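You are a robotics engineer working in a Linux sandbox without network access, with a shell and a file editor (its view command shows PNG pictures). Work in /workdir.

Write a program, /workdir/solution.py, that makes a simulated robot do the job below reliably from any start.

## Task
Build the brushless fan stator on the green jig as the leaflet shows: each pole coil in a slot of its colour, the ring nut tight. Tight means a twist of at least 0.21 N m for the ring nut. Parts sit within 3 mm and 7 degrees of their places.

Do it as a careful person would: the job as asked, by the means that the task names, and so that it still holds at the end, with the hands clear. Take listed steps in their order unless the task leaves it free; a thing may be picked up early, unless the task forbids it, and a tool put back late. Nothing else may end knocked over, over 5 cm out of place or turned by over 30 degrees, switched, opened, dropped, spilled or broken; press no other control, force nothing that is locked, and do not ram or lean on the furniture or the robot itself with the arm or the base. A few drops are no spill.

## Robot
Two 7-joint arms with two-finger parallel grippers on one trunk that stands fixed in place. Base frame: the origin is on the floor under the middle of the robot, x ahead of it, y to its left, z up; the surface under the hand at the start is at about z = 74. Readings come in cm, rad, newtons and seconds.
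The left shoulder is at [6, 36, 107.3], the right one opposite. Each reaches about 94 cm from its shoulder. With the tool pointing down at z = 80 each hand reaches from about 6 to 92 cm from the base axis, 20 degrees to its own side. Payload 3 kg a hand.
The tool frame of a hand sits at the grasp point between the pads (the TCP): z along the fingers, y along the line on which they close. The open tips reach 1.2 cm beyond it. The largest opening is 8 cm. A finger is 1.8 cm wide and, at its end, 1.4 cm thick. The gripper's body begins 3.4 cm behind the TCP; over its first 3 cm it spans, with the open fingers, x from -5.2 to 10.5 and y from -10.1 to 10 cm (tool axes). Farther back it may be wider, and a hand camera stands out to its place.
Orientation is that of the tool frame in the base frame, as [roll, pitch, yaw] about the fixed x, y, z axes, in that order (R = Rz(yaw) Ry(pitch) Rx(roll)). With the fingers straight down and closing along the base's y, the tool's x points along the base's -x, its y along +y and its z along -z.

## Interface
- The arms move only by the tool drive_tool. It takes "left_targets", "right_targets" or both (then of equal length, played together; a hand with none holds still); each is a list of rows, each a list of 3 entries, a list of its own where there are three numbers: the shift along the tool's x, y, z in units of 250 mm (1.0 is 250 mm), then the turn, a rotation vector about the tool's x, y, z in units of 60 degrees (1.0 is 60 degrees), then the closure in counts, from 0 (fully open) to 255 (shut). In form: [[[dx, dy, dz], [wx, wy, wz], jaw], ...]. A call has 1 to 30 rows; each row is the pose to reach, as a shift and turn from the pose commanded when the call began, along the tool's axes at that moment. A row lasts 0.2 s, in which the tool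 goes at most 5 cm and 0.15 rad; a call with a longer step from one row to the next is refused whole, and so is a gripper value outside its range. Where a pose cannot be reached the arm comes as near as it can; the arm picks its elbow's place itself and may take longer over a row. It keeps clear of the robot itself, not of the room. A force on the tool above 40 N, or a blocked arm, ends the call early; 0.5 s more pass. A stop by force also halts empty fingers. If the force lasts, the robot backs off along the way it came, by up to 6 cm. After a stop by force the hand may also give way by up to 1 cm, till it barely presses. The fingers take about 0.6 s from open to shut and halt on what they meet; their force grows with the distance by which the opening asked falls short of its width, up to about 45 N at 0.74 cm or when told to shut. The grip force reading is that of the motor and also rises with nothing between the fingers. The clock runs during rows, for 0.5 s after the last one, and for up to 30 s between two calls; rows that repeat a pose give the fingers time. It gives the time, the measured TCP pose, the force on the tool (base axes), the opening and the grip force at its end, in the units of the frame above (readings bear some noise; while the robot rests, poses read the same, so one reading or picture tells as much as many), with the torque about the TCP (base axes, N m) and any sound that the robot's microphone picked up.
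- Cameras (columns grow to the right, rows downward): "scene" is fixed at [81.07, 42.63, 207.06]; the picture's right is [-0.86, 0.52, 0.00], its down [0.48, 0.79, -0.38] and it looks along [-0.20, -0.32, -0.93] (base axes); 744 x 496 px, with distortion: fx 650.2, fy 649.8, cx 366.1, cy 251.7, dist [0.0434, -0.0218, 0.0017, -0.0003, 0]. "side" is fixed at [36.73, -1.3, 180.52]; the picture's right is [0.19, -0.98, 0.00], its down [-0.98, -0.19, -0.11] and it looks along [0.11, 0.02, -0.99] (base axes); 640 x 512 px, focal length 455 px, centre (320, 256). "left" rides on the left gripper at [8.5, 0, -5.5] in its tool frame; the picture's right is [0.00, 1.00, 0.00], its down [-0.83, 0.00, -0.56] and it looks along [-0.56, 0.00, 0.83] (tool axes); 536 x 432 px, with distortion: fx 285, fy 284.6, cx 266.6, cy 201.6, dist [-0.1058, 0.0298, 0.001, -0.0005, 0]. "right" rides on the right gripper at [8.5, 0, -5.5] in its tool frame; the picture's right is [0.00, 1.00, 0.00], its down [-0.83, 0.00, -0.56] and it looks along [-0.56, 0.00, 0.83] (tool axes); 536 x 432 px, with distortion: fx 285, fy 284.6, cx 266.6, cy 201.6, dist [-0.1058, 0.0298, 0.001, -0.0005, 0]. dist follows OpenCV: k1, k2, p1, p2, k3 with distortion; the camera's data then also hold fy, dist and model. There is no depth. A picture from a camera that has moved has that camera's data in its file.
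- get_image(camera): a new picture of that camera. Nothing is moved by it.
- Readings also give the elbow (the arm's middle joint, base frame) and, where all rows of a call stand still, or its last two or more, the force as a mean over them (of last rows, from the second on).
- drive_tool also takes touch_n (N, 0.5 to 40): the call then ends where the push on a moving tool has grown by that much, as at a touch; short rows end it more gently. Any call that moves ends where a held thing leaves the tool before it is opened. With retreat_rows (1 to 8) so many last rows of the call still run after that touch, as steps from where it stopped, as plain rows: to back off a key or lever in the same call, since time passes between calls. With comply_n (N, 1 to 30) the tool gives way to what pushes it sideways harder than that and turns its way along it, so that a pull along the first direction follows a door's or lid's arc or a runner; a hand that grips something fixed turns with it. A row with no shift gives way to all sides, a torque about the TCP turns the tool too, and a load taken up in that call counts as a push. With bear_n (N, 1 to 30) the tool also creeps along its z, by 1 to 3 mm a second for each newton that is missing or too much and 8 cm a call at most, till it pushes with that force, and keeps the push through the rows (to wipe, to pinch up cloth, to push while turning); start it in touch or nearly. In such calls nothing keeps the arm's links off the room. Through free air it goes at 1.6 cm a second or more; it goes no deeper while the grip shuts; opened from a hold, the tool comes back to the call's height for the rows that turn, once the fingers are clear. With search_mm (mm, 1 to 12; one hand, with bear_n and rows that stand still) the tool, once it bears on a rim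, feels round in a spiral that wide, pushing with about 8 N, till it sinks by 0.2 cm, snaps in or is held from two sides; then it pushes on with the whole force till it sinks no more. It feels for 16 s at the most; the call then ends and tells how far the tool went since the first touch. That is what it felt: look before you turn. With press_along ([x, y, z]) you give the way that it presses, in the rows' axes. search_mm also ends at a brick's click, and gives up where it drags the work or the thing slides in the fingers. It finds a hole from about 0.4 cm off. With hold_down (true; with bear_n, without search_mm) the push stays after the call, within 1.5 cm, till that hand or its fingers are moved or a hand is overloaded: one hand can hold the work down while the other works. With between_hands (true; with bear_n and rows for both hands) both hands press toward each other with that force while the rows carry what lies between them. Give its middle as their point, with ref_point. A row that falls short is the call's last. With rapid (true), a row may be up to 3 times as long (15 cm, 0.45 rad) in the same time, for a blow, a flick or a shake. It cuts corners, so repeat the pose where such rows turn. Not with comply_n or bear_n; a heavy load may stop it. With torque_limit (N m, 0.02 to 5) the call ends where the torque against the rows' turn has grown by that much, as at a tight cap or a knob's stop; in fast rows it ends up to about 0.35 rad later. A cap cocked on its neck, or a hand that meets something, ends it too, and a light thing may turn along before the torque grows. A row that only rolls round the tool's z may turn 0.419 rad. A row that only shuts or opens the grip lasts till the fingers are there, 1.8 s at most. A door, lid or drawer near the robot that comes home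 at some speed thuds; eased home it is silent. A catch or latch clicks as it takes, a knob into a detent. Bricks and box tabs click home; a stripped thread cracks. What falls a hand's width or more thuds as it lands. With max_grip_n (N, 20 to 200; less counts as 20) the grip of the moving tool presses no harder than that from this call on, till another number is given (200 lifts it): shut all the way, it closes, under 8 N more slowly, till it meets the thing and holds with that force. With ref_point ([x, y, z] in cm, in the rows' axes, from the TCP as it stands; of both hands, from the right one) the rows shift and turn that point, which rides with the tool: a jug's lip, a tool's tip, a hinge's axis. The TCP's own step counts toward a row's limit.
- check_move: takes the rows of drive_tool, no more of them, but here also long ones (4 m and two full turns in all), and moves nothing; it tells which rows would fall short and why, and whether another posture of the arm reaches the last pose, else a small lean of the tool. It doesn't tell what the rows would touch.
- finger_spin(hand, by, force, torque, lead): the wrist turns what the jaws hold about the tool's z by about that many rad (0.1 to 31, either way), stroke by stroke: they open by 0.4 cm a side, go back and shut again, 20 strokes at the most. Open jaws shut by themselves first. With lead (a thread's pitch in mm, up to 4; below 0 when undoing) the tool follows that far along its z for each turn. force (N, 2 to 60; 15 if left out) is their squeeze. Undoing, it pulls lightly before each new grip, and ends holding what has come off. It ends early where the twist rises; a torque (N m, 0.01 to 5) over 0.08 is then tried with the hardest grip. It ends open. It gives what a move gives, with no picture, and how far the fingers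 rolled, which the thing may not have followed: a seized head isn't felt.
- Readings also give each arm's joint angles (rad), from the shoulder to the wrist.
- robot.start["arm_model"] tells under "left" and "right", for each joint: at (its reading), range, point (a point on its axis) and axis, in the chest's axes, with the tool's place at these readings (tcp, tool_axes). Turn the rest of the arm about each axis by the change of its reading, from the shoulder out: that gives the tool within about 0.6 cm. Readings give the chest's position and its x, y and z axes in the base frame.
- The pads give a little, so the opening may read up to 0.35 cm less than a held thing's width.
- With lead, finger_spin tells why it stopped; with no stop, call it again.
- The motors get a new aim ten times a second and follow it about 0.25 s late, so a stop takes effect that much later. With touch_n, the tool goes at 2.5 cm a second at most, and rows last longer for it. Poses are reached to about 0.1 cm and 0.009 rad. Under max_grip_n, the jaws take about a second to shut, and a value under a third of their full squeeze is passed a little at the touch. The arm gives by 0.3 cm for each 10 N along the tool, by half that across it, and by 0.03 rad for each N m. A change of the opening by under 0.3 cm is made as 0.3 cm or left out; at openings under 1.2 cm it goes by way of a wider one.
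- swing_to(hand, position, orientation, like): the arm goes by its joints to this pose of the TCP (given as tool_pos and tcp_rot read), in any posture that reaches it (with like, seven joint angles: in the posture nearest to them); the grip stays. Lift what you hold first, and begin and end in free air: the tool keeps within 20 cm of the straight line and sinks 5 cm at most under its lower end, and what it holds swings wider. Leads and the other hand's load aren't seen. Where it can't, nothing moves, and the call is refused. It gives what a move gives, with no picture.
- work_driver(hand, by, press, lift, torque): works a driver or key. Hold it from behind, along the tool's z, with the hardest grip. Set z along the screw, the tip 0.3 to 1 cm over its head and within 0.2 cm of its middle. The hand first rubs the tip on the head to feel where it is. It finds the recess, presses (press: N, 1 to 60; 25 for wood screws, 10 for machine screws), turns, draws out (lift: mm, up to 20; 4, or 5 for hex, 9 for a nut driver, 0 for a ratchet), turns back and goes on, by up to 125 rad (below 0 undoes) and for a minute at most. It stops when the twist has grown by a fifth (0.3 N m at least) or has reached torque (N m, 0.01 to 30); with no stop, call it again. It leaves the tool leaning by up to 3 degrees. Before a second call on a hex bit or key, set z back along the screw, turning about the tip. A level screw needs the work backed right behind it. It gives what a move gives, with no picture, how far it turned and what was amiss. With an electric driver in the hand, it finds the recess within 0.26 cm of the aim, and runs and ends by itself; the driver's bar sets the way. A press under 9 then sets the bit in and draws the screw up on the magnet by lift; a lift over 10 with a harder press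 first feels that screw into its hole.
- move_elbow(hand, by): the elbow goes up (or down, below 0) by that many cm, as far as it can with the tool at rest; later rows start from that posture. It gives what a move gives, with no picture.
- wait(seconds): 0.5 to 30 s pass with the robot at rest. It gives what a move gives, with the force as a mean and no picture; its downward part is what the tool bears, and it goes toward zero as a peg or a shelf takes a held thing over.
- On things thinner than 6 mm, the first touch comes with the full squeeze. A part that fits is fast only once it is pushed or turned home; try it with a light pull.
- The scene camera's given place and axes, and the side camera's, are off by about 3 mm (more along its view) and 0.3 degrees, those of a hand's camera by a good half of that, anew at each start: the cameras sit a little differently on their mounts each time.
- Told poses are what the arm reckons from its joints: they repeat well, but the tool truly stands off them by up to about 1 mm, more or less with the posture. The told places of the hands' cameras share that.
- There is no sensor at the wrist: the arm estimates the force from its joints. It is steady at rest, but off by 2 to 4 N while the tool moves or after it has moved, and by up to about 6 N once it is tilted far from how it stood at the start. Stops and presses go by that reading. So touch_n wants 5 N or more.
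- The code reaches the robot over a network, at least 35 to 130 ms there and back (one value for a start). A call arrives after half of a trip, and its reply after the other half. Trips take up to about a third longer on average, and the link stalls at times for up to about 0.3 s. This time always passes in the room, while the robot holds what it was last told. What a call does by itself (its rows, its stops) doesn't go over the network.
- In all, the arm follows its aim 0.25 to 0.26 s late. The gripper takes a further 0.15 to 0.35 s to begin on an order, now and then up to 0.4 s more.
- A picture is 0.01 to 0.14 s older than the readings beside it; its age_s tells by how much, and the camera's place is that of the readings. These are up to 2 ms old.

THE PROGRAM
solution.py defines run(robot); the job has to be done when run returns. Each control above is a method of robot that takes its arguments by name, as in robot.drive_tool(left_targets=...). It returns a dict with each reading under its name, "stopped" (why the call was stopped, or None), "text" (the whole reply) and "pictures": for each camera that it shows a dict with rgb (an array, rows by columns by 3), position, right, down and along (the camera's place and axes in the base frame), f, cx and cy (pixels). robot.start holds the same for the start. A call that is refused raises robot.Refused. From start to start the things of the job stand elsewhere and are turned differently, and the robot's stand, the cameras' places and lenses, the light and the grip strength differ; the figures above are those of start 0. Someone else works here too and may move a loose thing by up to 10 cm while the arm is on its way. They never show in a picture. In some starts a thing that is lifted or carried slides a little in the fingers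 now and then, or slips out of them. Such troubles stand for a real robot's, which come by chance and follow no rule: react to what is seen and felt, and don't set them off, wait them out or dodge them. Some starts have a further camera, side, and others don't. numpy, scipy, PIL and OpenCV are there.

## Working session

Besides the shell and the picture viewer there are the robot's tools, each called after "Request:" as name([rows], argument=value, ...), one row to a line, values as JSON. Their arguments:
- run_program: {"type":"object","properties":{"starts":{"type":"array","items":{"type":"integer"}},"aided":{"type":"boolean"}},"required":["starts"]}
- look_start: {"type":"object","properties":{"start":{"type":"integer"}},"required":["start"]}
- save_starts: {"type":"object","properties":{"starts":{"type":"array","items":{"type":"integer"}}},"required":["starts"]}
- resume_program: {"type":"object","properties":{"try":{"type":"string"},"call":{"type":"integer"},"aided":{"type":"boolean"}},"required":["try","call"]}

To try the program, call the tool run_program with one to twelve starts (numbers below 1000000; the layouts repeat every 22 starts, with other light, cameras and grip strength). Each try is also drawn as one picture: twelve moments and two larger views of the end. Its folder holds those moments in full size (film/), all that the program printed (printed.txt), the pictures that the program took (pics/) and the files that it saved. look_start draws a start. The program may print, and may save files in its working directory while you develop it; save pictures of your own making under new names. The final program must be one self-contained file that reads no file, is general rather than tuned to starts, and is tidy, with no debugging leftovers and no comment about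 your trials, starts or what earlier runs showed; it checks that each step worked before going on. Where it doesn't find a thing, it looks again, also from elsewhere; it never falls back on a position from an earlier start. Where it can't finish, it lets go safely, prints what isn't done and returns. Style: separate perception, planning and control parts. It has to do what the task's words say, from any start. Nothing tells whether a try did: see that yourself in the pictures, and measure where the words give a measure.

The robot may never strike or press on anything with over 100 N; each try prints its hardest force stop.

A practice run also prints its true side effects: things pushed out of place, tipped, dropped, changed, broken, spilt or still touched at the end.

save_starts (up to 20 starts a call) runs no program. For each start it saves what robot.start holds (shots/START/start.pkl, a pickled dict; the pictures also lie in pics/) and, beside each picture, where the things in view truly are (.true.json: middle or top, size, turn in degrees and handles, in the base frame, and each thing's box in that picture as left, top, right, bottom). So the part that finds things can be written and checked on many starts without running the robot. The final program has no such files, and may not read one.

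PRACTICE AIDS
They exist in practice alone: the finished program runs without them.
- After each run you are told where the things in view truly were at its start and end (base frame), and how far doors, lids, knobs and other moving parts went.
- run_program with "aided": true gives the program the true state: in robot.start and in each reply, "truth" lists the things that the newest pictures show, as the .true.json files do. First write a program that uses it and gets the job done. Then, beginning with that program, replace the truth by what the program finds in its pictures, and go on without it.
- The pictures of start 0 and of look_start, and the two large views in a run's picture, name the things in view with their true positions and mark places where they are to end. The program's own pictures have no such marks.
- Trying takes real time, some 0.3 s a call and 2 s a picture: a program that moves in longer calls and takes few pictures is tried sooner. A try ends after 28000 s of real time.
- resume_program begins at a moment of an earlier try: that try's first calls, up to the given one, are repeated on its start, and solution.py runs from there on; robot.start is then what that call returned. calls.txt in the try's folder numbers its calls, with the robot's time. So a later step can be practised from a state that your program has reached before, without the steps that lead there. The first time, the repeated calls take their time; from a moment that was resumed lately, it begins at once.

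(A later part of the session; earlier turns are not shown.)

```bash
cd /workdir/my; cat src/50_reach.py src/60_plan.py
```

```text
# ======================================================================================================================
# Planning
# ======================================================================================================================

SHOULDER = {"left": np.array([6.0, 36.0, 107.3]), "right": np.array([6.0, -36.0, 107.3])}
MID_ROLL = {"left": -45 * DEG, "right": 45 * DEG}
UPPER_ARM, FOREARM, FOREARM_KINK, WRIST_OFFSET, HAND_LENGTH = 32.66, 39.28, 12.1 * DEG, 8.8, 20.7
HAND_DOWN = frame(-X, Y, -Z)


def hand_pose(position, yaw=0.0):
    """Fingers straight down; the camera looks toward the yaw."""
    return shift(*position) @ turn(Z * yaw) @ HAND_DOWN


def bearing(side, position):
    away = position[:2] - SHOULDER[side][:2]
    return np.arctan2(away[1], away[0])


def posture(side, tool):
    """With the elbow up: the reach to spare, the wrist's roll from the middle of its range, and its bend."""
    fingers = tool[:3, 2]
    flange = tool[:3, 3] - HAND_LENGTH * fingers - SHOULDER[side]
    forearm = unit(flange)
    for _ in range(3):
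        ahead = forearm + 0.1 * unit(flange)
        outward = unit(ahead - (ahead @ fingers) * fingers)
        wrist = flange - WRIST_OFFSET * outward
        span = np.linalg.norm(wrist)
        dip = FOREARM_KINK + np.arccos(min(1, (span ** 2 + FOREARM ** 2 - UPPER_ARM ** 2) / (2 * span * FOREARM)))
        line = wrist / span
        forearm = line * np.cos(dip) - unit(Z - line[2] * line) * np.sin(dip)
    roll = np.arctan2(-outward @ tool[:3, 1], -outward @ tool[:3, 0])
    return UPPER_ARM + FOREARM - span, wrapped(roll - MID_ROLL[side]), np.arctan2(forearm @ outward, forearm @ fingers)


def strain(side, tool):
    """A cost for how awkward a pose is for an arm; infinite where it is out of reach."""
    spare, roll, bend = posture(side, tool)
    lean = np.arccos(np.clip(-tool[2, 2], -1, 1))
    if spare < 0.5 or abs(roll) > 160 * DEG or bend < min(lean, 20 * DEG):
        return np.inf
    return 1 / spare + max(0, abs(roll) - 110 * DEG) / (40 * DEG) + 0.2 * abs(roll) + 2 * lean


def lean_of(tool):
    """The turn that takes the fingers from straight down to where they point, as a rotation vector."""
    return rotation_between(np.eye(4), turn_onto(-Z, tool[:3, 2]))


def hand_yaw(tool):
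    return yaw_of(turn(-lean_of(tool)) @ tool @ HAND_DOWN)


def glide(side, start, end, step, step_angle=0.13):
    """Poses along the straight line to the end, rolling the way round that the wrist has room for."""
    way_round = (posture(side, end)[1] - posture(side, start)[1]
                 + bearing(side, end[:3, 3]) - bearing(side, start[:3, 3]))
    yaw, lean = hand_yaw(start), lean_of(start)
    yaw_change = way_round + wrapped(hand_yaw(end) - yaw - way_round)
    lean_change = lean_of(end) - lean
    sweep = abs(yaw_change) + np.linalg.norm(lean_change)
    count = int(np.ceil(max(distance_between(start, end) / step, sweep / step_angle, 1)))
    return [moved_to(turn(lean + part * lean_change) @ turn(Z * (yaw + part * yaw_change)) @ HAND_DOWN,
                     start[:3, 3] + part * (end[:3, 3] - start[:3, 3])) for part in np.arange(1, count + 1) / count]


def raised(pose, by):
    return shift(z=by) @ pose


def at_height(pose, z):
    return raised(pose, z - pose[2, 3])



TRAVEL_Z, CARRY_Z = 89.0, 81.0
APPROACH_ROOM, RELEASE_ROOM = 1.4, 0.45         # how much wider than the part the fingers stand
COIL_SEAT = shift(4.02, 0, COILS[0].seat_z - HUB_TOP)       # in the frame of a slot
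DOVETAIL_FOOT = np.array([-1.6, 0, -0.7])


def box_clearance(obstacles, pose, boxes):
    local = (obstacles[:, :3] - pose[:3, 3]) @ pose[:3, :3]
    near = np.all((local > boxes[:, 0].min(axis=0) - 3) & (local < boxes[:, 1].max(axis=0) + 3), axis=1)
    outside = np.maximum(boxes[:, None, 0] - local[near], local[near] - boxes[:, None, 1]).max(axis=2)
    return (outside - obstacles[near, 3]).min(initial=2.0)


def clearance(obstacles, tool, gap, load=None):
    """The room that is left around the hand and around its load."""
    boxes = hand_boxes(gap)
    lowest = tool[2, 3] + np.minimum(boxes[:, 0] * tool[2, :3], boxes[:, 1] * tool[2, :3]).sum(axis=1).min()
    room = box_clearance(obstacles, tool, boxes) if lowest > TABLE_Z + 0.25 else -1.0
    if load:
        room = min(room, box_clearance(obstacles, tool @ load.pose, load.kind.shape.bounds[None]))
    return room


def room_from_above(obstacles, tool, gap):
    """The least room on the way straight down to a pose."""
    obstacles = obstacles[np.abs(obstacles[:, :2] - tool[:2, 3]).max(axis=1) < 30]
    room = np.inf
    for height in (0, 0.8, 1.6, 2.5, 3.5, 5, 7, 10):
        room = min(room, clearance(obstacles, raised(tool, height), gap))
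        if room < -0.2:
            break
    return room


def route(side, start, goal, obstacles, gap, load=None):
    """Waypoints up, across and down, as low as is safe; None where there is no way."""
    for z in np.arange(CARRY_Z if load else TRAVEL_Z, 108, 1.5):
        way = [at_height(start, max(z, start[2, 3])), at_height(goal, max(z, goal[2, 3])), goal]
        across = [way[0]] + glide(side, way[0], way[1], 1.0, 0.1)
        if all(clearance(obstacles, pose, gap, load) > 0.3 and posture(side, pose)[0] > 0.2 for pose in across):
            return way
    return None


@dataclass(eq=False)
class Load:
    kind: Kind
    pose: np.ndarray        # in the tool's frame
    gap: float


@dataclass(eq=False)
class Grip:
    pose: np.ndarray        # of the tool, in the part's frame
    width: float
    square: bool = True     # false where the part will turn as the fingers shut


@dataclass(eq=False)
class Move:
    """An arm takes a part with a grip and brings it to a goal: its place in the stator, or a spot on the table."""
    side: str
    grip: Grip
    goal: np.ndarray
    final: bool
    cost: float


def effort(scene, side, tool):
    """The strain of a pose, and more for each time that something went wrong there."""
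    mishaps = sum(side == their_side and distance_between(tool, pose) < 3 and angle_between(tool, pose) < 0.3
                  for their_side, pose in scene.mishaps)
    return strain(side, tool) + (1.5 * mishaps if mishaps < 3 else np.inf)


def fitting_grips(kind):
    """The grips with which a part can be fitted. A coil's dovetail has to point at the camera."""
    if not kind.is_coil:
        return [Grip(hand_pose((0, 0, 1.0), yaw), kind.width) for yaw in np.arange(24) * 15 * DEG]
    return [Grip(shift(0.35 + 0.8 * min(pitch, 0), 0, 0.9 + 2 * abs(pitch)) @ turn(Y * pitch) @ HAND_DOWN, kind.width)
            for pitch in np.array([0, 4, -4, 7, -7, 10, -10]) * DEG]


def pinches(part, square):
    """Lines on which the fingers can shut on a part as it lies: direction, middle and width, in its own frame."""
    kind, up = part.kind, part.pose[2, :3]
    if not square:
        level = [place(turn(Z * yaw), X) @ part.pose[:3, :3] for yaw in np.arange(12) * 15 * DEG] if kind.is_coil else []
        spans = [(axis, (kind.shape.corners @ axis).min(), (kind.shape.corners @ axis).max()) for axis in level]
        return [(axis, 0.3 * X + ((low + high) / 2 - 0.3 * axis[0]) * axis, high - low) for axis, low, high in spans]
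    if kind.is_coil:
        return [(Y, 0.3 * X, kind.width), (Y, 0 * X, kind.width), (X, 0 * X, 4.0), (Z, 0.3 * X, 3.0)]
    if abs(up[2]) > 0.95:
        return [(place(turn(Z * yaw), X), 0.1 * Z, kind.width) for yaw in np.arange(12) * 15 * DEG]
    return [(unit(np.cross(up, Z)), 0.1 * Z, kind.width)]


def moving_grips(part, square):
    """The grips with which a part can be taken as it lies, leaning by up to 50 degrees."""
    up, points = part.pose[2, :3], part.kind.shape.points
    for (axis, middle, width), sign in itertools.product(pinches(part, square), (1, -1)):
        beside = with_margin(place(part.pose, points[np.abs((points - middle) @ axis) > width / 2 + 0.25]), 0.1)
        for pitch in np.arange(-50, 51, 5) * DEG if abs(axis @ up) < 0.45 else ():
            fingers = place(turn(axis * pitch), -unit(up - (up @ axis) * axis))
            for short in (0.55, 0.9, 1.25):
                pose = frame(np.cross(sign * axis, fingers), sign * axis, fingers, middle - short * fingers)
                if all(clearance(beside, raised(part.pose @ pose, height), width + room) > 0
                       for height, room in ((0, 0), (0, APPROACH_ROOM), (0.8, APPROACH_ROOM))):
                    yield Grip(pose, width, square)


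def seats(kind, hub, fitted):
    """The poses in which a part may end."""
    if not kind.is_coil:
        turns = np.arange(0, 2 * np.pi, kind.period or 30 * DEG)
        return [at_height(hub, kind.seat_z) @ turn(Z * yaw) for yaw in turns]
    poses = [hub @ turn(Z * slot * 60 * DEG) @ COIL_SEAT for slot in range(6) if SLOT_COLOURS[slot] == kind.signature]
    return [pose for pose in poses if all(distance_between(pose, taken) > 2 for _, taken in fitted)]


def lowest_release(tool):
    """Over the shaft the hand's body has to stay above its tip; a ring drops the rest of the way."""
    return at_height(tool, max(tool[2, 3], SHAFT_TOP - 3.4 + 0.15))


def fitting_move(scene, part, sides, obstacles):
    """The easiest way to take a part straight to its place, or None."""
    if tilt_of(part.pose) > 10 * DEG:
        return None
    options = []
    for side, grip in itertools.product(sides, fitting_grips(part.kind)):
        pick = part.pose @ grip.pose
        pick_cost = effort(scene, side, pick) + 0.3 * sides.index(side)
        for seat in seats(part.kind, scene.hub, scene.fitted) if np.isfinite(pick_cost) else ():
            cost = pick_cost + effort(scene, side, seat @ grip.pose) + 0.1 * angle_between(pick, seat @ grip.pose)
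            if np.isfinite(cost):
                options.append(Move(side, grip, seat, True, cost))
    rooms = {}
    for wanted_room, move in itertools.product((0.6, 0.0), sorted(options, key=lambda move: move.cost)):
        if move.grip not in rooms:
            rooms[move.grip] = room_from_above(obstacles, part.pose @ move.grip.pose, move.grip.width + APPROACH_ROOM)
        if rooms[move.grip] > wanted_room and (
                not part.kind.is_coil or room_from_above(obstacles, move.goal @ move.grip.pose, move.grip.width) > -0.1):
            return move
    return None


def free_spots(scene, obstacles, near, count=5):
    """Spots of bare table with much room around them, handy to the hub and to a given place."""
    xy = WORK_AREA.xy[::8, ::8].reshape(-1, 2)
    from_hub = np.linalg.norm(xy - scene.hub[:2, 3], axis=1)
    reach = np.min([np.linalg.norm(xy - SHOULDER[side][:2], axis=1) for side in SIDES], axis=0)
    xy = xy[(from_hub > 13) & (from_hub < 32) & (reach < 74) & (reach > 42)]
    room = cKDTree(obstacles[:, :2]).query(xy)[0]
    cost = 0.05 * np.linalg.norm(xy - near[:2], axis=1) - 0.5 * np.minimum(room, 9)
    spots = []
    for index in np.argsort(cost):
        if room[index] > 5 and all(np.linalg.norm(xy[index] - spot) > 7 for spot in spots):
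            spots.append(xy[index])
    return spots[:count]


def set_down_options(kind, grip, rest, spots):
    """Poses in which to put a held part down so that it comes to lie as wanted, with a cost for any tilt."""
    for tilt in (0, 15 * DEG, -15 * DEG) if grip.square else (0,):
        tipped = kind.resting(rest, 0, (0, 0)) @ turn(grip.pose[:3, 1] * tilt)
        tipped = raised(tipped, TABLE_Z - place(tipped, kind.shape.corners)[:, 2].min())
        if np.linalg.norm(lean_of(tipped @ grip.pose)) < 52 * DEG:
            for (rank, spot), yaw in itertools.product(enumerate(spots), np.arange(12) * 30 * DEG):
                yield 0.3 * rank + 6 * abs(tilt), shift(*spot) @ turn(Z * yaw) @ tipped


def staging_move(scene, part, picks, sides, obstacles):
    """The easiest way to put a part down where it can be taken for fitting, or else to get it nearer to that.

    picks lists the cost, side and grip of each way to take it.
    """
    kind, down = part.kind, -part.pose[2, :3]
    spots = free_spots(scene, obstacles, part.position)
    lying = int(np.argmax([unit(np.array(rest, float)) @ down for rest in kind.rests]))
    for rest in list(kind.rests[:min(max(lying, 1), 2)]) + [down]:
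        options = []
        for pick_cost, side, grip in picks:
            for cost, goal in set_down_options(kind, grip, rest, spots) if grip.square or rest @ down > 0.95 else ():
                cost += pick_cost + effort(scene, side, goal @ grip.pose) + 0.1 * angle_between(part.pose, goal)
                if np.isfinite(cost):
                    options.append(Move(side, grip, goal, False, cost))
        best = None
        for move in sorted(options, key=lambda move: move.cost):
            if best and move.cost > best.cost - 0.8:
                break
            if room_from_above(obstacles, move.goal @ move.grip.pose, move.grip.width + APPROACH_ROOM) < 0.5:
                continue
            if rest is not kind.rests[0]:
                return move
            staged = replace(part, pose=kind.resting(rest, yaw_of(move.goal), move.goal[:2, 3]))
            then = fitting_move(scene, staged, sides, obstacles)
            if then and (best is None or move.cost + then.cost < best.cost):
                best = replace(move, cost=move.cost + then.cost)
        if best:
            return best
    return None


def ways_to_take(scene, part, square, obstacles):
    """The cost, side and grip of each way to take a part as it lies, the easiest first."""
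    picks = []
    for grip in moving_grips(part, square):
        pick = part.pose @ grip.pose
        cost, side = min((effort(scene, side, pick), side) for side in SIDES)
        room = room_from_above(obstacles, pick, grip.width + APPROACH_ROOM) if np.isfinite(cost) else 0
        if room > 0:
            depth = (grip.pose[:3, 2] @ -grip.pose[:3, 3])
            picks.append((cost + 1.5 * max(0, 1 - room) + 0.3 * (grip.width != part.kind.width) + 0.3 * depth, side, grip))
    return sorted(picks, key=lambda pick: pick[0])


def plan_move(scene, part, sides):
    """What to do next with a part, or None; sides lists the arms, the one to prefer first."""
    obstacles = scene.obstacles(but=part)
    move = fitting_move(scene, part, sides, obstacles)
    for square in (True, False):
        if move is None:
            picks = ways_to_take(scene, part, square, obstacles)
            move = staging_move(scene, part, picks[:6 if tilt_of(part.pose) < 10 * DEG else None], sides, obstacles)
    return move


def spare_place(scene, side, tool, load):
    """A pose on the table for a part that can't be fitted as it is held, or None."""
    obstacles, held = scene.obstacles(), tool @ load.pose
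    rest = max(load.kind.rests, key=lambda rest: -held[2, :3] @ unit(np.array(rest, float)))
    grip = Grip(inverse(load.pose), load.gap)
    options = [(cost + effort(scene, side, goal @ grip.pose), goal)
               for cost, goal in set_down_options(load.kind, grip, rest, free_spots(scene, obstacles, tool[:3, 3]))]
    for cost, goal in sorted(options, key=lambda option: option[0]):
        if np.isfinite(cost) and room_from_above(obstacles, goal @ grip.pose, load.gap + APPROACH_ROOM) > 0.3:
            return goal
    return None


def seating_pose(seat, load):
    """The tool's pose that puts its load on a seat. A tip too small to be measured well isn't made up for."""
    tool = seat @ inverse(load.pose)
    if np.linalg.norm(lean_of(tool)) < 2.5 * DEG:
        tool = turn(-lean_of(tool)) @ tool
    leading = DOVETAIL_FOOT if load.kind.is_coil else -0.7 * Z
    return shift(*(place(seat, leading) - place(tool @ load.pose, leading))) @ tool


def nearest_alike(kind, pose, reference):
    """Of the poses in which a part looks the same, the nearest to a given one."""
    twist = yaw_of(inverse(reference) @ pose)
    return pose @ turn(Z * ((wrapped(twist, kind.period) if kind.period else 0) - twist))


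def viewpoint(side, xy, height, roll=0.0):
    """A pose from which the camera looks down on a spot, drawn back where the arm is too short; None if too far."""
    outward = np.r_[unit(xy - SHOULDER[side][:2]), 0]
    for back in np.arange(0, 18, 1.0):
        pose = hand_pose(np.r_[xy, height] - back * outward, bearing(side, xy) + roll)
        if posture(side, pose)[0] > 2.0 and np.isfinite(strain(side, pose)):
            return pose
    return None


def nearest_side(xy):
    return min(SIDES, key=lambda side: np.linalg.norm(xy - SHOULDER[side][:2]))
```

```bash
cd /workdir/my; cat src/70_arm.py src/80_job.py
```

```text
# ======================================================================================================================
# Control
# ======================================================================================================================

class Setback(Exception):
    """A step didn't work; the caller looks at how things stand and tries again."""


class Arm:
    """Moves one arm through poses. Every call starts from the measured pose, so errors don't add up."""

    MAX_ROWS, MAX_TURN = 28, 2.6

    def __init__(self, robot, side):
        self.robot, self.side = robot, side
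        self.jaw = 0
        self.mount_error, self.table_colour = np.zeros(3), None
        self.read(robot.start)

    def read(self, reply):
        self.pose = shift(*reply[f"{self.side}_tool_pos"])
        self.pose[:3, :3] = Rotation.from_euler("xyz", reply[f"{self.side}_tcp_rot"]).as_matrix()
        self.gap = reply[f"{self.side}_finger_gap"]
        self.force = np.array(reply[f"{self.side}_wrist_force"])
        return reply

    def rows(self, poses):
        return [[(place(inverse(self.pose), pose[:3, 3]) / 25).tolist(),
                 (rotation_between(self.pose, pose) / (60 * DEG)).tolist(), self.jaw] for pose in poses]

    def drive(self, poses, **options):
        """Runs through the poses in as few calls as may be; returns why the robot stopped early, or None."""
        poses = list(poses)
        while poses:
            count = len(list(itertools.takewhile(lambda pose: angle_between(self.pose, pose) < self.MAX_TURN,
                                                 poses[:self.MAX_ROWS])))
            if distance_between(self.pose, poses[0]) > 4.95 or angle_between(self.pose, poses[0]) > 0.149:
                return "the arm fell short"
            reply = self.read(self.robot.drive_tool(**{f"{self.side}_targets": self.rows(poses[:count])}, **options))
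            if reply["stopped"]:
                return reply["stopped"]
            poses = poses[count:]
        return None

    def follow(self, waypoints, step=4.0, settle=2):
        """Goes through free air along straight lines, and checks that the hand got there."""
        poses = [self.pose]
        for waypoint in waypoints:
            poses += glide(self.side, poses[-1], waypoint, step)
        stopped = self.drive(poses[1:] + poses[-1:] * settle)
        if stopped:
            raise Setback(stopped)
        if distance_between(self.pose, poses[-1]) > 0.6 or angle_between(self.pose, poses[-1]) > 0.04:
            raise Setback(f"the {self.side} arm fell short")

    def trim(self, target, within=0.025):
        """Takes out what is left of the last move's error."""
        for _ in range(3):
            if distance_between(self.pose, target) < within and angle_between(self.pose, target) < 0.006:
                break
            self.follow([target])

    def feel(self, target, step=0.4):
        """Goes slowly toward the target and stops at a touch; returns whether there was one."""
        stopped = self.drive(glide(self.side, self.pose, target, step), touch_n=6)
        if stopped and "force on the tool changed" not in stopped:
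            raise Setback(stopped)
        return bool(stopped)

    def open_to(self, gap):
        self.jaw = int(round(255 * (1 - gap / FULL_GAP)))
        self.drive([self.pose] * 2)

    def shut(self):
        self.jaw = 255
        self.drive([self.pose])

    def spin(self, by, torque):
        reply = self.read(self.robot.finger_spin(hand=self.side, by=by, torque=torque, lead=THREAD_PITCH_MM))
        self.jaw = int(round(255 * (1 - self.gap / FULL_GAP)))
        return reply

    def look(self):
        picture = self.robot.get_image(camera=self.side)["pictures"][self.side]
        if self.table_colour is None:
            self.table_colour = table_colour(picture)
        return View(picture, self.gap, self.mount_error, self.table_colour)


# ======================================================================================================================
# The job
# ======================================================================================================================

OUTWARD = {"left": 1, "right": -1}
NUT_TORQUE = 0.32
COIL_HOVER, COIL_ENTRY = 5.2, 1.75      # heights over the seat: for measuring, and just clear of the hub
SLOT_OFFSETS = [(0, 0), (0.08, 0), (0, 0.08), (0, -0.08), (-0.08, 0), (0.16, 0)]


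class GiveUp(Exception):
    """The job can't be finished."""


class Builder:
    def __init__(self, robot):
        self.arms = {side: Arm(robot, side) for side in SIDES}
        self.arm = self.arms["right"]
        self.hubs = {}          # the hub's pose as each arm reckons it
        self.scene = None
        self.load = None

    # Moving about

    def travel(self, goal):
        arm = self.arm
        obstacles = self.scene.obstacles() if self.scene else with_margin(np.zeros((0, 3)), 0)
        way = route(arm.side, arm.pose, goal, obstacles, arm.gap, self.load)
        if way is None:
            raise Setback("no free way for the hand")
        arm.follow(way, step=2.5 if self.load else 4.0)
        self.check_load()

    def park(self):
        parked = hand_pose((45, 50 * OUTWARD[self.arm.side], 108))
        if distance_between(self.arm.pose, parked) > 1:
            self.travel(parked)

    def use(self, side):
        """One arm works at a time, while the other keeps out of its way."""
        if side != self.arm.side:
            self.park()
            self.arm = self.arms[side]

    def check_load(self):
        if self.load and self.arm.gap < self.load.gap - 0.8:
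            raise Setback(f"the {self.load.kind.name} slipped out")

    # Looking

    def overview(self, spots):
        """Pictures of the whole table, each arm taking those of its own side."""
        views = []
        for side in sorted(SIDES, key=lambda side: side != self.arm.side):
            self.use(side)
            for x, y in spots:
                self.travel(hand_pose((x, y * OUTWARD[side], 106)))
                views.append(self.arm.look())
        return views

    def get_bearings(self):
        views = []
        for spots in ([(42, 22), (68, 22)], [(55, 38), (55, 8), (74, 12)]):
            views += self.overview(spots)
            hub = find_hub(views, WORK_AREA)
            if hub is not None:
                break
        else:
            raise GiveUp("the jig wasn't found")
        self.scene = Scene(views, hub)
        for side in sorted(SIDES, key=lambda side: side != self.arm.side):
            self.use(side)
            self.calibrate_arm()
        self.scene.hub = self.hubs[self.arm.side]

    def calibrate_arm(self):
        arm, hub = self.arm, self.scene.hub
        for height, rolls in ((88.5, (-100, 0, 100)), (90.0, (50, -50, -140))):
            views = []
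            for roll in rolls:
                pose = viewpoint(arm.side, hub[:2, 3], height, MID_ROLL[arm.side] + roll * DEG)
                self.travel(pose)
                views.append(arm.look())
            result = calibrate(views, hub)
            if result:
                arm.mount_error, self.hubs[arm.side] = result
                return
        raise GiveUp("the hub couldn't be measured")

    def look_around(self, kind, xy, height, roll=0.0):
        """Looks at a spot from above with the nearer arm."""
        side = self.arm.side if viewpoint(self.arm.side, xy, height) is not None else nearest_side(xy)
        pose = viewpoint(side, xy, height, roll)
        if pose is not None:
            self.use(side)
            self.travel(pose)
            self.scene.revise(self.arm.look(), xy, 0.9 * (height - TABLE_Z), kind)

    def search(self, kind, near):
        """Looks from more and more places, till all the parts of a kind that aren't fitted are known."""
        hub = self.scene.hub[:2, 3]
        looks = [(near, 94, 0), (near, 100, 90 * DEG)]
        looks += [(hub + 9 * np.array([np.cos(angle), np.sin(angle)]), 97, 0) for angle in np.arange(4) * np.pi / 2]
        for look in looks:
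            if self.scene.accounts_for(kind):
                return
            self.look_around(kind, *look)
        if not self.scene.accounts_for(kind):
            for view in self.overview([(42, 22), (68, 22)]):
                self.scene.revise(view, place(view.tool, Z)[:2], 40, kind)

    # Handling

    def choose(self, kind):
        """The next move with a part of this kind."""
        if not any(self.scene.doubt(part) < 0 for part in self.scene.candidates(kind)):
            doubtful = self.scene.candidates(kind)
            self.search(kind, doubtful[0].position[:2] if doubtful else self.scene.hub[:2, 3])
        sides = sorted(SIDES, key=lambda side: side != self.arm.side)
        plans = [(part, plan_move(self.scene, part, sides)) for part in self.scene.candidates(kind)]
        plans = [(part, move) for part, move in plans if move]
        if not plans:
            raise GiveUp(f"no {kind.name} was found that the hand can take")
        return min(plans, key=lambda plan: (not plan[1].final, sides.index(plan[1].side)))

    def approach(self, part, move):
        """Brings the hand over a part and looks again. Returns the part as now seen, or None if it has moved."""
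        self.use(move.side)
        self.travel(part.pose @ move.grip.pose @ shift(z=-10))
        self.arm.open_to(move.grip.width + APPROACH_ROOM)
        for seen in self.scene.revise(self.arm.look(), part.position[:2], 13, part.kind):
            seen.pose = nearest_alike(seen.kind, seen.pose, part.pose)
            if distance_between(seen.pose, part.pose) < 1.0 and angle_between(seen.pose, part.pose) < 10 * DEG:
                room = room_from_above(self.scene.obstacles(but=seen), seen.pose @ move.grip.pose, self.arm.gap)
                return seen if room > -0.15 else None
        self.search(part.kind, part.position[:2])
        return None

    def grasp(self, part, grip):
        arm, pick = self.arm, part.pose @ grip.pose
        arm.follow([raised(pick, 3.2)])
        if arm.feel(pick, step=0.5) and arm.pose[2, 3] > pick[2, 3] + 0.3:
            raise Setback(f"the fingers met something over the {part.kind.name}")
        arm.shut()
        if arm.gap < 1.0 or (grip.square and abs(arm.gap - grip.width) > 0.45):
            raise Setback(f"the fingers didn't get hold of the {part.kind.name}")
        self.scene.forget(part)
        along_pads = place(inverse(arm.pose), pick[:3, 3]) * (1, 0, 1)
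        self.load = Load(part.kind, shift(*along_pads) @ inverse(grip.pose), arm.gap)

    def let_go(self, room, rise):
        self.arm.open_to(min(self.arm.gap + room, FULL_GAP))
        self.load = None
        self.arm.follow([raised(self.arm.pose, rise)], step=2.0)

    def set_down(self, goal):
        kind, tool = self.load.kind, goal @ inverse(self.load.pose)
        self.travel(raised(tool, 1.5))
        self.arm.feel(raised(tool, -0.2), step=0.3)
        self.check_load()
        self.let_go(APPROACH_ROOM, 4.0)
        self.scene.loose.append(Sighting(kind, goal, self.arm.pose[:3, 3], 0.0, SURE_QUALITY + 0.1, 1.0))

    def measure_load(self):
        view = self.arm.look()
        self.load.pose = measure_hold(view, self.load.kind, self.load.pose)
        return view

    def slide_home(self, target):
        """Lowers a coil, going on from wherever the slot has pushed the hand. Returns whether it is seated."""
        arm, aim = self.arm, raised(target, -0.4)
        for _ in range(5):
            before = arm.pose[2, 3]
            arm.feel(aim, step=0.2)
            self.check_load()
            if arm.pose[2, 3] < target[2, 3] + 0.2 or arm.pose[2, 3] > before - 0.08:
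                break
            aim = moved_to(aim, (*arm.pose[:2, 3], aim[2, 3]))
        return arm.pose[2, 3] < target[2, 3] + 0.2

    def fit_coil(self, seat):
        arm, in_hub = self.arm, inverse(self.scene.hub) @ seat
        hub = self.hubs[arm.side]
        for offset in SLOT_OFFSETS:
            self.travel(raised(hub @ in_hub @ inverse(self.load.pose), COIL_HOVER))
            seen = measure_hub(self.measure_load(), hub)
            if seen is not None and distance_between(seen, hub) < 0.3:
                hub = moved_to(hub, (*seen[:2, 3], HUB_TOP))
            target = seating_pose(hub @ in_hub @ shift(*offset), self.load)
            if room_from_above(self.scene.obstacles(), target, arm.gap) < -0.3:
                raise Setback("the coil has slid too far in the fingers")
            arm.follow([raised(target, COIL_ENTRY)], step=1.5)
            arm.trim(raised(target, COIL_ENTRY))
            if self.slide_home(target):
                self.let_go(RELEASE_ROOM, 90 - arm.pose[2, 3])
                return
            arm.follow([at_height(arm.pose, target[2, 3] + COIL_ENTRY + 0.5)], step=0.5)
        raise Setback("the coil doesn't enter its slot")

    def fit_ring(self, seat):
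        arm, kind = self.arm, self.load.kind
        seat = moved_to(seat, (*self.hubs[arm.side][:2, 3], kind.seat_z))
        entry = SHAFT_TOP + 1.2 - kind.seat_z
        self.travel(raised(seat @ inverse(self.load.pose), entry + 0.5))
        self.measure_load()
        target = seating_pose(seat, self.load)
        arm.follow([raised(target, entry)], step=1.5)
        arm.trim(raised(target, entry))
        end = lowest_release(raised(target, -0.3))
        arm.feel(end, step=0.2 if kind is NUT else 0.4)
        self.check_load()
        if kind is NUT:
            self.tighten(target)
        elif arm.pose[2, 3] > end[2, 3] + 0.6:
            raise Setback(f"the {kind.name} doesn't go down the shaft")
        self.let_go(APPROACH_ROOM, 91 - arm.pose[2, 3])

    def tighten(self, target):
        for _ in range(5):
            reply = self.arm.spin(25, NUT_TORQUE)
            if "twist" in reply["text"]:
                break

    def confirm(self, kind, seat):
        seen = measure_seated(self.arm.look().past(self.scene.jig_solids()[2:]), kind, seat)
        self.scene.fitted.append((kind, seat))
        return seen

    def recover(self, kind):
        """Gets the hand empty and free, and finds the part again."""
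        arm, spot = self.arm, self.arm.pose[:2, 3]
        if self.load and arm.gap > self.load.gap - 0.8:
            arm.follow([raised(arm.pose, 1.0)], step=0.5)
            goal = spare_place(self.scene, arm.side, arm.pose, self.load)
            if goal is None:
                raise GiveUp("there is no place to put the part down")
            self.set_down(goal)
        else:
            self.let_go(APPROACH_ROOM, 1.0)
            self.look_around(kind, spot, 92)
            self.search(kind, spot)

    def install(self, kind):
        troubled = False
        for _ in range(14):
            try:
                if troubled:
                    self.recover(kind)
                    troubled = False
                part, move = self.choose(kind)
                part = self.approach(part, move)
                if part is None:
                    continue
                self.grasp(part, move.grip)
                if not move.final:
                    self.set_down(move.goal)
                    continue
                (self.fit_coil if kind.is_coil else self.fit_ring)(move.goal)
                self.confirm(kind, move.goal)
                return
            except Setback as setback:
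                print(f"Setback with the {kind.name}: {setback}")
                self.scene.mishaps.append((self.arm.side, self.arm.pose))
                troubled = True
        raise GiveUp(f"the {kind.name} couldn't be fitted")

    def build(self):
        self.get_bearings()
        for kind in LEAFLET_ORDER:
            self.install(kind)
        self.park()


def run(robot):
    builder = Builder(robot)
    try:
        builder.build()
        print("The stator is built and its ring nut is tight.")
    except (GiveUp, Setback, robot.Refused) as reason:
        done = len(builder.scene.fitted) if builder.scene else 0
        print(f"Stopped: {reason}. Not fitted: {', '.join(kind.name for kind in LEAFLET_ORDER[done:])}.")
```

```bash
cd /workdir/my; cat src/30_views.py src/35_find.py
```

```text
# ======================================================================================================================
# Perception
# ======================================================================================================================

def sample(image, pixels):
    """Bilinear samples of an image; pixels has any shape that ends in (column, row)."""
    flat = np.ascontiguousarray(pixels, np.float32).reshape(-1, pixels.shape[-2], 2)
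    values = cv2.remap(image, flat, None, cv2.INTER_LINEAR, borderMode=cv2.BORDER_REPLICATE)
    return values.reshape(pixels.shape[:-1] + image.shape[2:])


def chroma(rgb):
    """Red and blue against green, as one complex number: its angle is the hue and its size the saturation."""
    logs = np.log(rgb + 0.08)
    return logs[..., 0] - logs[..., 1] + 1j * (logs[..., 2] - logs[..., 1])


# Hue and its spread in degrees, and the saturation from which it counts, all against the table's colour.
HUES = {"red": (-3, 13, 0.35), "copper": (-28, 22, 0.3), "yellow": (-78, 14, 0.35), "brass": (-68, 18, 0.16),
        "blue": (100, 35, 0.22), "board": (-149, 13, 0.2), "jig": (-124, 13, 0.16)}


class View:
    """A picture from a hand's camera. The mount error is that camera's offset from its told place, in tool axes."""

    def __init__(self, picture, gap, mount_error, table):
        told = frame(*(picture[key] for key in ("right", "down", "along", "position")))
        self.tool = told @ inverse(CAMERA_IN_TOOL)
        self.camera = self.tool @ shift(*mount_error) @ CAMERA_IN_TOOL
        self.eye = self.camera[:3, 3]
        self.focal = np.array([picture["f"], picture.get("fy", picture["f"])])
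        self.centre = np.array([picture["cx"], picture["cy"]])
        self.distortion = np.array(picture.get("dist", [0] * 5), float)
        self.rgb = cv2.GaussianBlur(np.asarray(picture["rgb"], np.float32), (0, 0), 0.7) / np.float32(table)
        self.size = np.array(self.rgb.shape[1::-1])
        self.level = cv2.GaussianBlur(self.rgb.mean(axis=2), (0, 0), 2.5) + 0.18
        self.blockers = [block(low, high, self.tool) for low, high in hand_boxes(gap)[:8]]

    def past(self, solids):
        """The same picture, knowing that these solids hide what lies behind them."""
        view = copy.copy(self)
        view.blockers = self.blockers + solids
        return view

    @cached_property
    def likeness(self):
        """For each material, how much each pixel looks like it, from 0 to 1."""
        colour, smooth = chroma(self.rgb), chroma(cv2.GaussianBlur(self.rgb, (0, 0), 1.2))
        saturation, hue, grey = np.abs(colour), np.angle(colour), self.rgb.mean(axis=2)
        maps = {name: ramp(saturation, low / 2, low * 1.25) * np.exp(-(wrapped(hue - mid * DEG) / (wide * DEG)) ** 2 / 2)
                for name, (mid, wide, low) in HUES.items()}
        around = cv2.medianBlur(np.uint8(np.clip(100 * grey, 0, 255)), 91) / 100
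        pale = 1 - ramp(saturation, 0.2, 0.3)
        maps["white"] = pale * ramp(grey / (around + 0.02), 1.05, 1.3)
        maps["black"] = (1 - ramp(grey, 0.45, 0.65)) * (1 - ramp(saturation, 0.3, 0.6))
        maps["steel"] = pale * (0.4 + 0.6 * np.maximum(ramp(smooth.real, 0.03, 0.08), maps["white"]))
        maps["paper"] = (1 - ramp(np.abs(smooth.imag), 0.1, 0.14)) * pale * ramp(grey, 0.5, 0.7)
        plain = 1 - ramp(ndimage.gaussian_gradient_magnitude(grey, 1.0) / self.level, 0.02, 0.04)
        maps["table"] = plain * (1 - ramp(np.abs(smooth), 0.05, 0.09)) * (grey > 0.2) * (grey < 1.5)
        return {name: np.float32(values) for name, values in maps.items()}

    @cached_property
    def clear(self):
        """1 where the picture isn't covered by the hand."""
        mask = np.ones(self.rgb.shape[:2], np.float32)
        for prism in self.blockers[:6]:
            cv2.fillConvexPoly(mask, cv2.convexHull(np.int32(self.project(prism.corners))), 0)
        mask[int(self.project(place(self.tool, np.array([1.5, 0, -3.4])))[1]) - 6:] = 0
        mask[[0, -1]], mask[:, [0, -1]] = 0, 0
        return mask

    def project(self, points):
        local = (points - self.eye) @ self.camera[:3, :3]
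        depth = np.maximum(local[..., 2], 1e-3)
        x, y = np.clip(local[..., 0] / depth, -3, 3), np.clip(local[..., 1] / depth, -3, 3)
        k1, k2, p1, p2, k3 = self.distortion
        r2 = x * x + y * y
        radial = 1 + r2 * (k1 + r2 * (k2 + r2 * k3))
        bent = [x * radial + 2 * p1 * x * y + p2 * (r2 + 2 * x * x), y * radial + 2 * p2 * x * y + p1 * (r2 + 2 * y * y)]
        return np.stack(bent, axis=-1) * self.focal + self.centre

    def shows(self, points):
        """Which of the points lie in the picture and aren't hidden."""
        pixels = self.project(points)
        return np.all((pixels > 3) & (pixels < self.size - 4), axis=1) & ~hidden(self.blockers, points, self.eye)

    def edges_of(self, shape, pose):
        """The shape's edge points that the picture should show, and the edges' normals in the picture."""
        points, tangents = shape.edges_seen_from(place(inverse(pose), self.eye))
        points, tangents = place(pose, points), tangents @ pose[:3, :3].T
        shown = self.shows(points)
        points, tangents = points[shown], tangents[shown]
        along = unit(self.project(points + 0.05 * tangents) - self.project(points))
        return points, along[:, ::-1] * (1, -1)

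    def steepness(self, pixels, normals, grey_weight=1.0):
        """How steeply the picture changes across the given normals; a change of colour counts double."""
        step = sample(self.rgb, pixels + 0.6 * normals) - sample(self.rgb, pixels - 0.6 * normals)
        grey = step.mean(axis=-1, keepdims=True)
        return np.linalg.norm(grey_weight * grey + 2 * (step - grey), axis=-1) / (1.2 * np.sqrt(3))


def table_colour(picture):
    """The commonest colour of the table straight ahead of the robot. All other colours are judged against it."""
    view = View(picture, FULL_GAP, np.zeros(3), np.ones(3))
    points = np.array([(x, y, TABLE_Z) for x in np.arange(38, 75, 0.5) for y in np.arange(-14, 14, 0.5)])
    pixels = sample(cv2.blur(view.rgb, (5, 5)), view.project(points[view.shows(points)]))
    colour = np.median(pixels, axis=0)
    for tolerance in (0.2, 0.1, 0.06, 0.06):
        colour = np.median(pixels[np.abs(chroma(pixels / colour)) < tolerance], axis=0)
    return colour


def fit_edges(view, shape, pose, give, axes=np.eye(3), reach=4.0, grey_weight=1.0):
    """Moves a pose till the shape's edges lie on the picture's.

    give holds how far the pose is likely to be off: three shifts along the axes, three turns about them.
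    reach is how far off the edges may lie at first, in pixels.
    """
    steps = np.diag([0.01] * 3 + [0.002] * 3)
    total = np.zeros(6)

    def stepped(step):
        return moved_to(turn(axes @ step[3:]) @ pose, pose[:3, 3] + axes @ step[:3])

    for count, width in enumerate(np.r_[np.geomspace(reach, 1.0, 8), [1.0] * 4]):
        if count % 3 == 0:
            points, normals = view.edges_of(shape, pose)
            local = place(inverse(pose), points)
        if len(local) < 12:
            break
        pixels = view.project(place(pose, local))
        offsets = np.linspace(-2.5, 2.5, 21) * width
        across = normals[:, None]
        contrast = view.steepness(pixels[:, None] + offsets[:, None] * across, across, grey_weight)
        contrast /= sample(view.level, pixels[:, None])
        pull = contrast ** 2 * np.exp(-0.5 * (offsets / width) ** 2) + 1e-9
        miss = pull @ offsets / pull.sum(axis=1)
        weight = pull.max(axis=1) / (pull.max(axis=1) + 0.04 ** 2) / (1 + (miss / (0.7 * width)) ** 2)
        slopes = np.column_stack([np.sum((view.project(place(stepped(s), local)) - pixels) * normals, axis=1) / s.sum()
                                  for s in steps])
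        stiffness = np.diag((2 * width / np.asarray(give)) ** 2)
        step = np.linalg.solve(slopes.T * weight @ slopes + stiffness,
                               slopes.T @ (1.3 * weight * miss) - stiffness @ total)
        total += step
        pose = stepped(step)
    return pose


@dataclass(eq=False)
class Sighting:
    kind: Kind
    pose: np.ndarray
    eye: np.ndarray         # where it was seen from
    score: float            # the evidence, for telling which of two readings of one spot is the better
    quality: float          # the score against that of a perfect match
    shown: float            # the share of the part that the picture shows

    @property
    def position(self):
        return self.pose[:3, 3]

    @property
    def credible(self):
        return self.shown > 0.6 and self.quality > 0.42


def outline_match(view, shape, pose, nudges=np.zeros((1, 2))):
    """How well the picture's edges bear out a shape's, for each nudge in pixels; and the length of those edges."""
    points, normals = view.edges_of(shape, pose)
    if len(points) < 8:
        return np.zeros(len(nudges)), 0.0
    pixels = view.project(points) + nudges[:, None]
    contrast = view.steepness(pixels, normals) / sample(view.level, pixels)
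    return np.mean(contrast ** 2 / (contrast ** 2 + 0.04 ** 2), axis=1) - 0.35, len(points) * shape.spacing


def evidence(view, shape, pose, nudges=np.zeros((1, 2))):
    """Score, quality and share shown of a shape at a pose, from its materials and its edges, for each nudge."""
    points, materials, areas = shape.faces_seen_from(place(inverse(pose), view.eye))
    points = place(pose, points)
    shown = view.shows(points)
    if shown.sum() < 8:
        return np.zeros((3, len(nudges)))
    matched = np.zeros(len(nudges))
    for material in np.unique(materials[shown]):
        chosen = shown & (materials == material)
        matched += sample(view.likeness[material], view.project(points[chosen]) + nudges[:, None]) @ areas[chosen]
    outline, length = outline_match(view, shape, pose, nudges)
    area = areas[shown].sum()
    score = matched - 0.4 * area + 0.5 * outline * length
    return np.array([score, score / (0.6 * area + 0.325 * length), np.full(len(nudges), area / areas.sum())])


def judge(view, kind, pose):
    return Sighting(kind, pose, view.eye, *evidence(view, kind.shape, pose)[:, 0])


def best_placing(view, shape, poses, within, axes=(X, Y)):
    """Slides each pose along two axes to where it matches best; returns them best first."""
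    steps = np.array(list(itertools.product(np.linspace(-within, within, 11), repeat=2))) @ np.array(axes)
    placed = []
    for pose in poses:
        scores = evidence(view, shape, pose, view.project(pose[:3, 3] + steps) - view.project(pose[:3, 3]))[0]
        placed.append((scores.max(), shift(*steps[scores.argmax()]) @ pose))
    return [pose for _, pose in sorted(placed, key=lambda entry: -entry[0])]


ON_TABLE = (1, 1, 0.01, 0.002, 0.002, 0.3)


def examine(view, kind, xy, rests, floor=TABLE_Z):
    """The pose in which a part of this kind best explains the picture near a spot."""
    poses = []
    for rest in rests:
        period = kind.period if abs(rest[2]) > 0.99 or kind.is_coil else np.pi
        poses += [kind.resting(rest, yaw, xy, floor) for yaw in np.arange(0, max(period, 0.1), 15 * DEG)]
    likeliest = best_placing(view, kind.shape, poses, 1.0)[:2 + 2 * len(rests)]
    fitted = [judge(view, kind, fit_edges(view, kind.shape, pose, ON_TABLE, reach=3)) for pose in likeliest]
    return max(fitted, key=lambda sighting: sighting.score)


class Grid:
    """Cells on a level plane; rows run along x and columns along y."""
    CELL = 0.25

    def __init__(self, low, high):
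        self.xs, self.ys = (np.arange(a, b, self.CELL) for a, b in zip(low, high))
        self.xy = np.stack(np.meshgrid(self.xs, self.ys, indexing="ij"), axis=-1)

    def pixels(self, view, z):
        return view.project(np.dstack([self.xy, np.full(self.xy.shape[:2], z)]))

    def disc(self, radius):
        size = 2 * int(radius / self.CELL) + 1
        return cv2.getStructuringElement(cv2.MORPH_ELLIPSE, (size, size))

    def peaks(self, values, radius, least):
        """The spots where the mean of the values within a radius peaks, highest first."""
        mean = cv2.filter2D(values, -1, self.disc(radius) / self.disc(radius).sum())
        mean = cv2.GaussianBlur(mean, (0, 0), 1.5)
        found = (mean > least) & (mean >= cv2.dilate(mean, self.disc(radius + 1)))
        return self.xy[found][np.argsort(-mean[found])]


def likely_spots(view, kind, grid, floor=TABLE_Z):
    pixels = grid.pixels(view, floor + kind.signature_height)
    signature = sample(view.likeness[kind.signature], pixels)
    if kind.is_coil:
        signature += 0.7 * sample(view.likeness["copper"], pixels) * cv2.dilate(signature, grid.disc(0.8))
    elif kind is DISC:
        signature = ramp(signature, 0.4, 1)
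    return grid.peaks(signature * sample(view.clear, pixels), kind.radius, 0.22)


def weed(sightings):
    """Of sightings that claim the same line of sight, keeps the best."""
    kept = []
    for one in sorted(sightings, key=lambda sighting: -sighting.score):
        sight = unit(one.position - one.eye)
        if all(np.linalg.norm(np.cross(other.position - one.position, sight)) > 0.9 + max(other.kind.radius, 1.5)
               for other in kept):
            kept.append(one)
    return kept


def find_hub(views, grid):
    """The hub is where the jig's green rings the six coloured patches. Returns its pose, or None."""
    best, best_score = None, 1.0
    for view in views:
        pixels = grid.pixels(view, JIG_TOP - 0.5)
        for xy in grid.peaks(sample(view.likeness["jig"] * view.clear, pixels), JIG_RADIUS, 0.3)[:2]:
            poses = [shift(*xy, HUB_TOP) @ turn(Z * yaw) for yaw in np.arange(0, np.pi, 12 * DEG)]
            pose = best_placing(view, HUB, best_placing(view, HUB, poses, 2.0)[:4], 0.4)[0]
            score = evidence(view, HUB, pose)[0, 0]
            if score > best_score:
                best, best_score = fit_edges(view, HUB, pose, ON_TABLE, reach=2, grey_weight=0), score
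    return best


class TableMap:
    """Where the table is bare, and where leaflets stand on it, from several views."""

    def __init__(self, views, grid):
        self.grid = grid
        self.bare, pale = np.zeros((2, *grid.xy.shape[:2]), np.uint8)
        for view in views:
            pixels = grid.pixels(view, TABLE_Z)
            bare = np.uint8(sample(view.likeness["table"] * view.clear, pixels) > 0.5)
            patches, _ = ndimage.label(cv2.morphologyEx(bare, cv2.MORPH_OPEN, grid.disc(1.0)))
            self.bare |= (patches > 0) & (np.bincount(patches.ravel())[patches] * grid.CELL ** 2 > 150)
            pale |= sample(view.likeness["paper"] * view.clear, pixels) > 0.5
        large = np.ones((int(15 / grid.CELL) + 1, int(9 / grid.CELL) + 1), np.uint8)
        self.covered = cv2.morphologyEx(1 - self.bare, cv2.MORPH_OPEN, large)
        paper_ahead = cv2.blur(np.float32(pale & self.covered), (int(6 / grid.CELL),) * 2, anchor=(-1, 0))
        feet = (np.diff(np.int8(self.covered), axis=0, prepend=1) > 0) & (paper_ahead > 0.35)
        foot = np.where(feet.any(axis=0), grid.xs[feet.argmax(axis=0)], grid.xs[-1])
        foot = ndimage.grey_opening(foot, int(10 / grid.CELL), mode="nearest")
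        self.foot_x = ndimage.grey_closing(foot, int(16 / grid.CELL), mode="nearest")

    def leaflet_foot(self, y):
        return np.interp(y, self.grid.ys, self.foot_x)

    def share(self, layer, points):
        return sample(np.float32(layer), ((points - self.grid.xy[0, 0]) / self.grid.CELL)[:, ::-1]).mean()

    def could_hold(self, xy, radius):
        """Whether a real part may lie at a spot: not one printed on a leaflet, or a patch of some larger thing."""
        printed = xy[0] > self.leaflet_foot(xy[1]) and self.share(self.covered, xy[None]) > 0.5
        return not printed and self.share(self.bare, xy + circle(radius + 2.8)) > 0.3


def measure_hub(view, hub):
    """The hub's pose as one close picture shows it, or None where its patches can't be made out."""
    pose = best_placing(view, HUB, [hub], 0.5)[0]
    pose = fit_edges(view, HUB, pose, (1, 1, 1, 0.002, 0.002, 0.1), grey_weight=0)
    _, quality, shown = evidence(view, HUB, pose)[:, 0]
    return pose if quality > 0.5 and shown > 0.6 else None


def calibrate(views, hub):
    """From views of the hub with the wrist rolled: the camera's mount error, and the hub's pose for that arm."""
    seen = [(view, pose) for view in views if (pose := measure_hub(view, hub)) is not None]
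    if len(seen) < 3:
        return None
    equations = np.vstack([np.column_stack([-view.tool[:3, :3], X, Y]) for view, _ in seen])
    positions = np.concatenate([pose[:3, 3] - HUB_TOP * Z for _, pose in seen])
    solution = np.linalg.lstsq(equations, positions, rcond=None)[0]
    if np.abs(equations @ solution - positions).max() > 0.2:
        return None
    yaw = yaw_of(hub) + np.mean([wrapped(yaw_of(pose) - yaw_of(hub)) for _, pose in seen])
    return solution[:3], shift(*solution[3:], HUB_TOP) @ turn(Z * yaw)


def measure_hold(view, kind, expected):
    """The pose of a held part in the tool's frame. Between flat pads it can only slide along them and tip."""
    sight = unit(expected[:3, 3] - CAMERA_IN_TOOL[:3, 3])
    axes = view.tool @ frame(np.cross(Y, sight), Y, sight)
    give = (0.4, 0.02, 0.1, 0.005, 0.15, 0.01)

    def merit(pose):
        outline, length = outline_match(view, kind.shape, view.tool @ pose)
        return outline[0] * length * (1 - 0.05 * distance_between(pose, expected) - 0.2 * angle_between(pose, expected))

    starts = [shift(z=slide) @ turn(Y * tip * DEG) @ expected
              for slide in (0, -0.4, 0.4, 0.8) for tip in (0, -12, 12, -25, 25)]
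    return max((inverse(view.tool) @ fit_edges(view, kind.shape, view.tool @ start, give, axes[:3, :3])
                for start in starts), key=merit)


def measure_seated(view, kind, seat):
    """A part as a close picture shows it on or near its seat."""
    turns = np.arange(0, kind.period, 10 * DEG) if kind is BOARD else [0]
    start = best_placing(view, kind.shape, [seat @ turn(Z * yaw) for yaw in turns], 0.2)[0]
    return judge(view, kind, fit_edges(view, kind.shape, start, (0.3, 0.3, 0.3, 0.05, 0.05, 0.1), reach=3))
```

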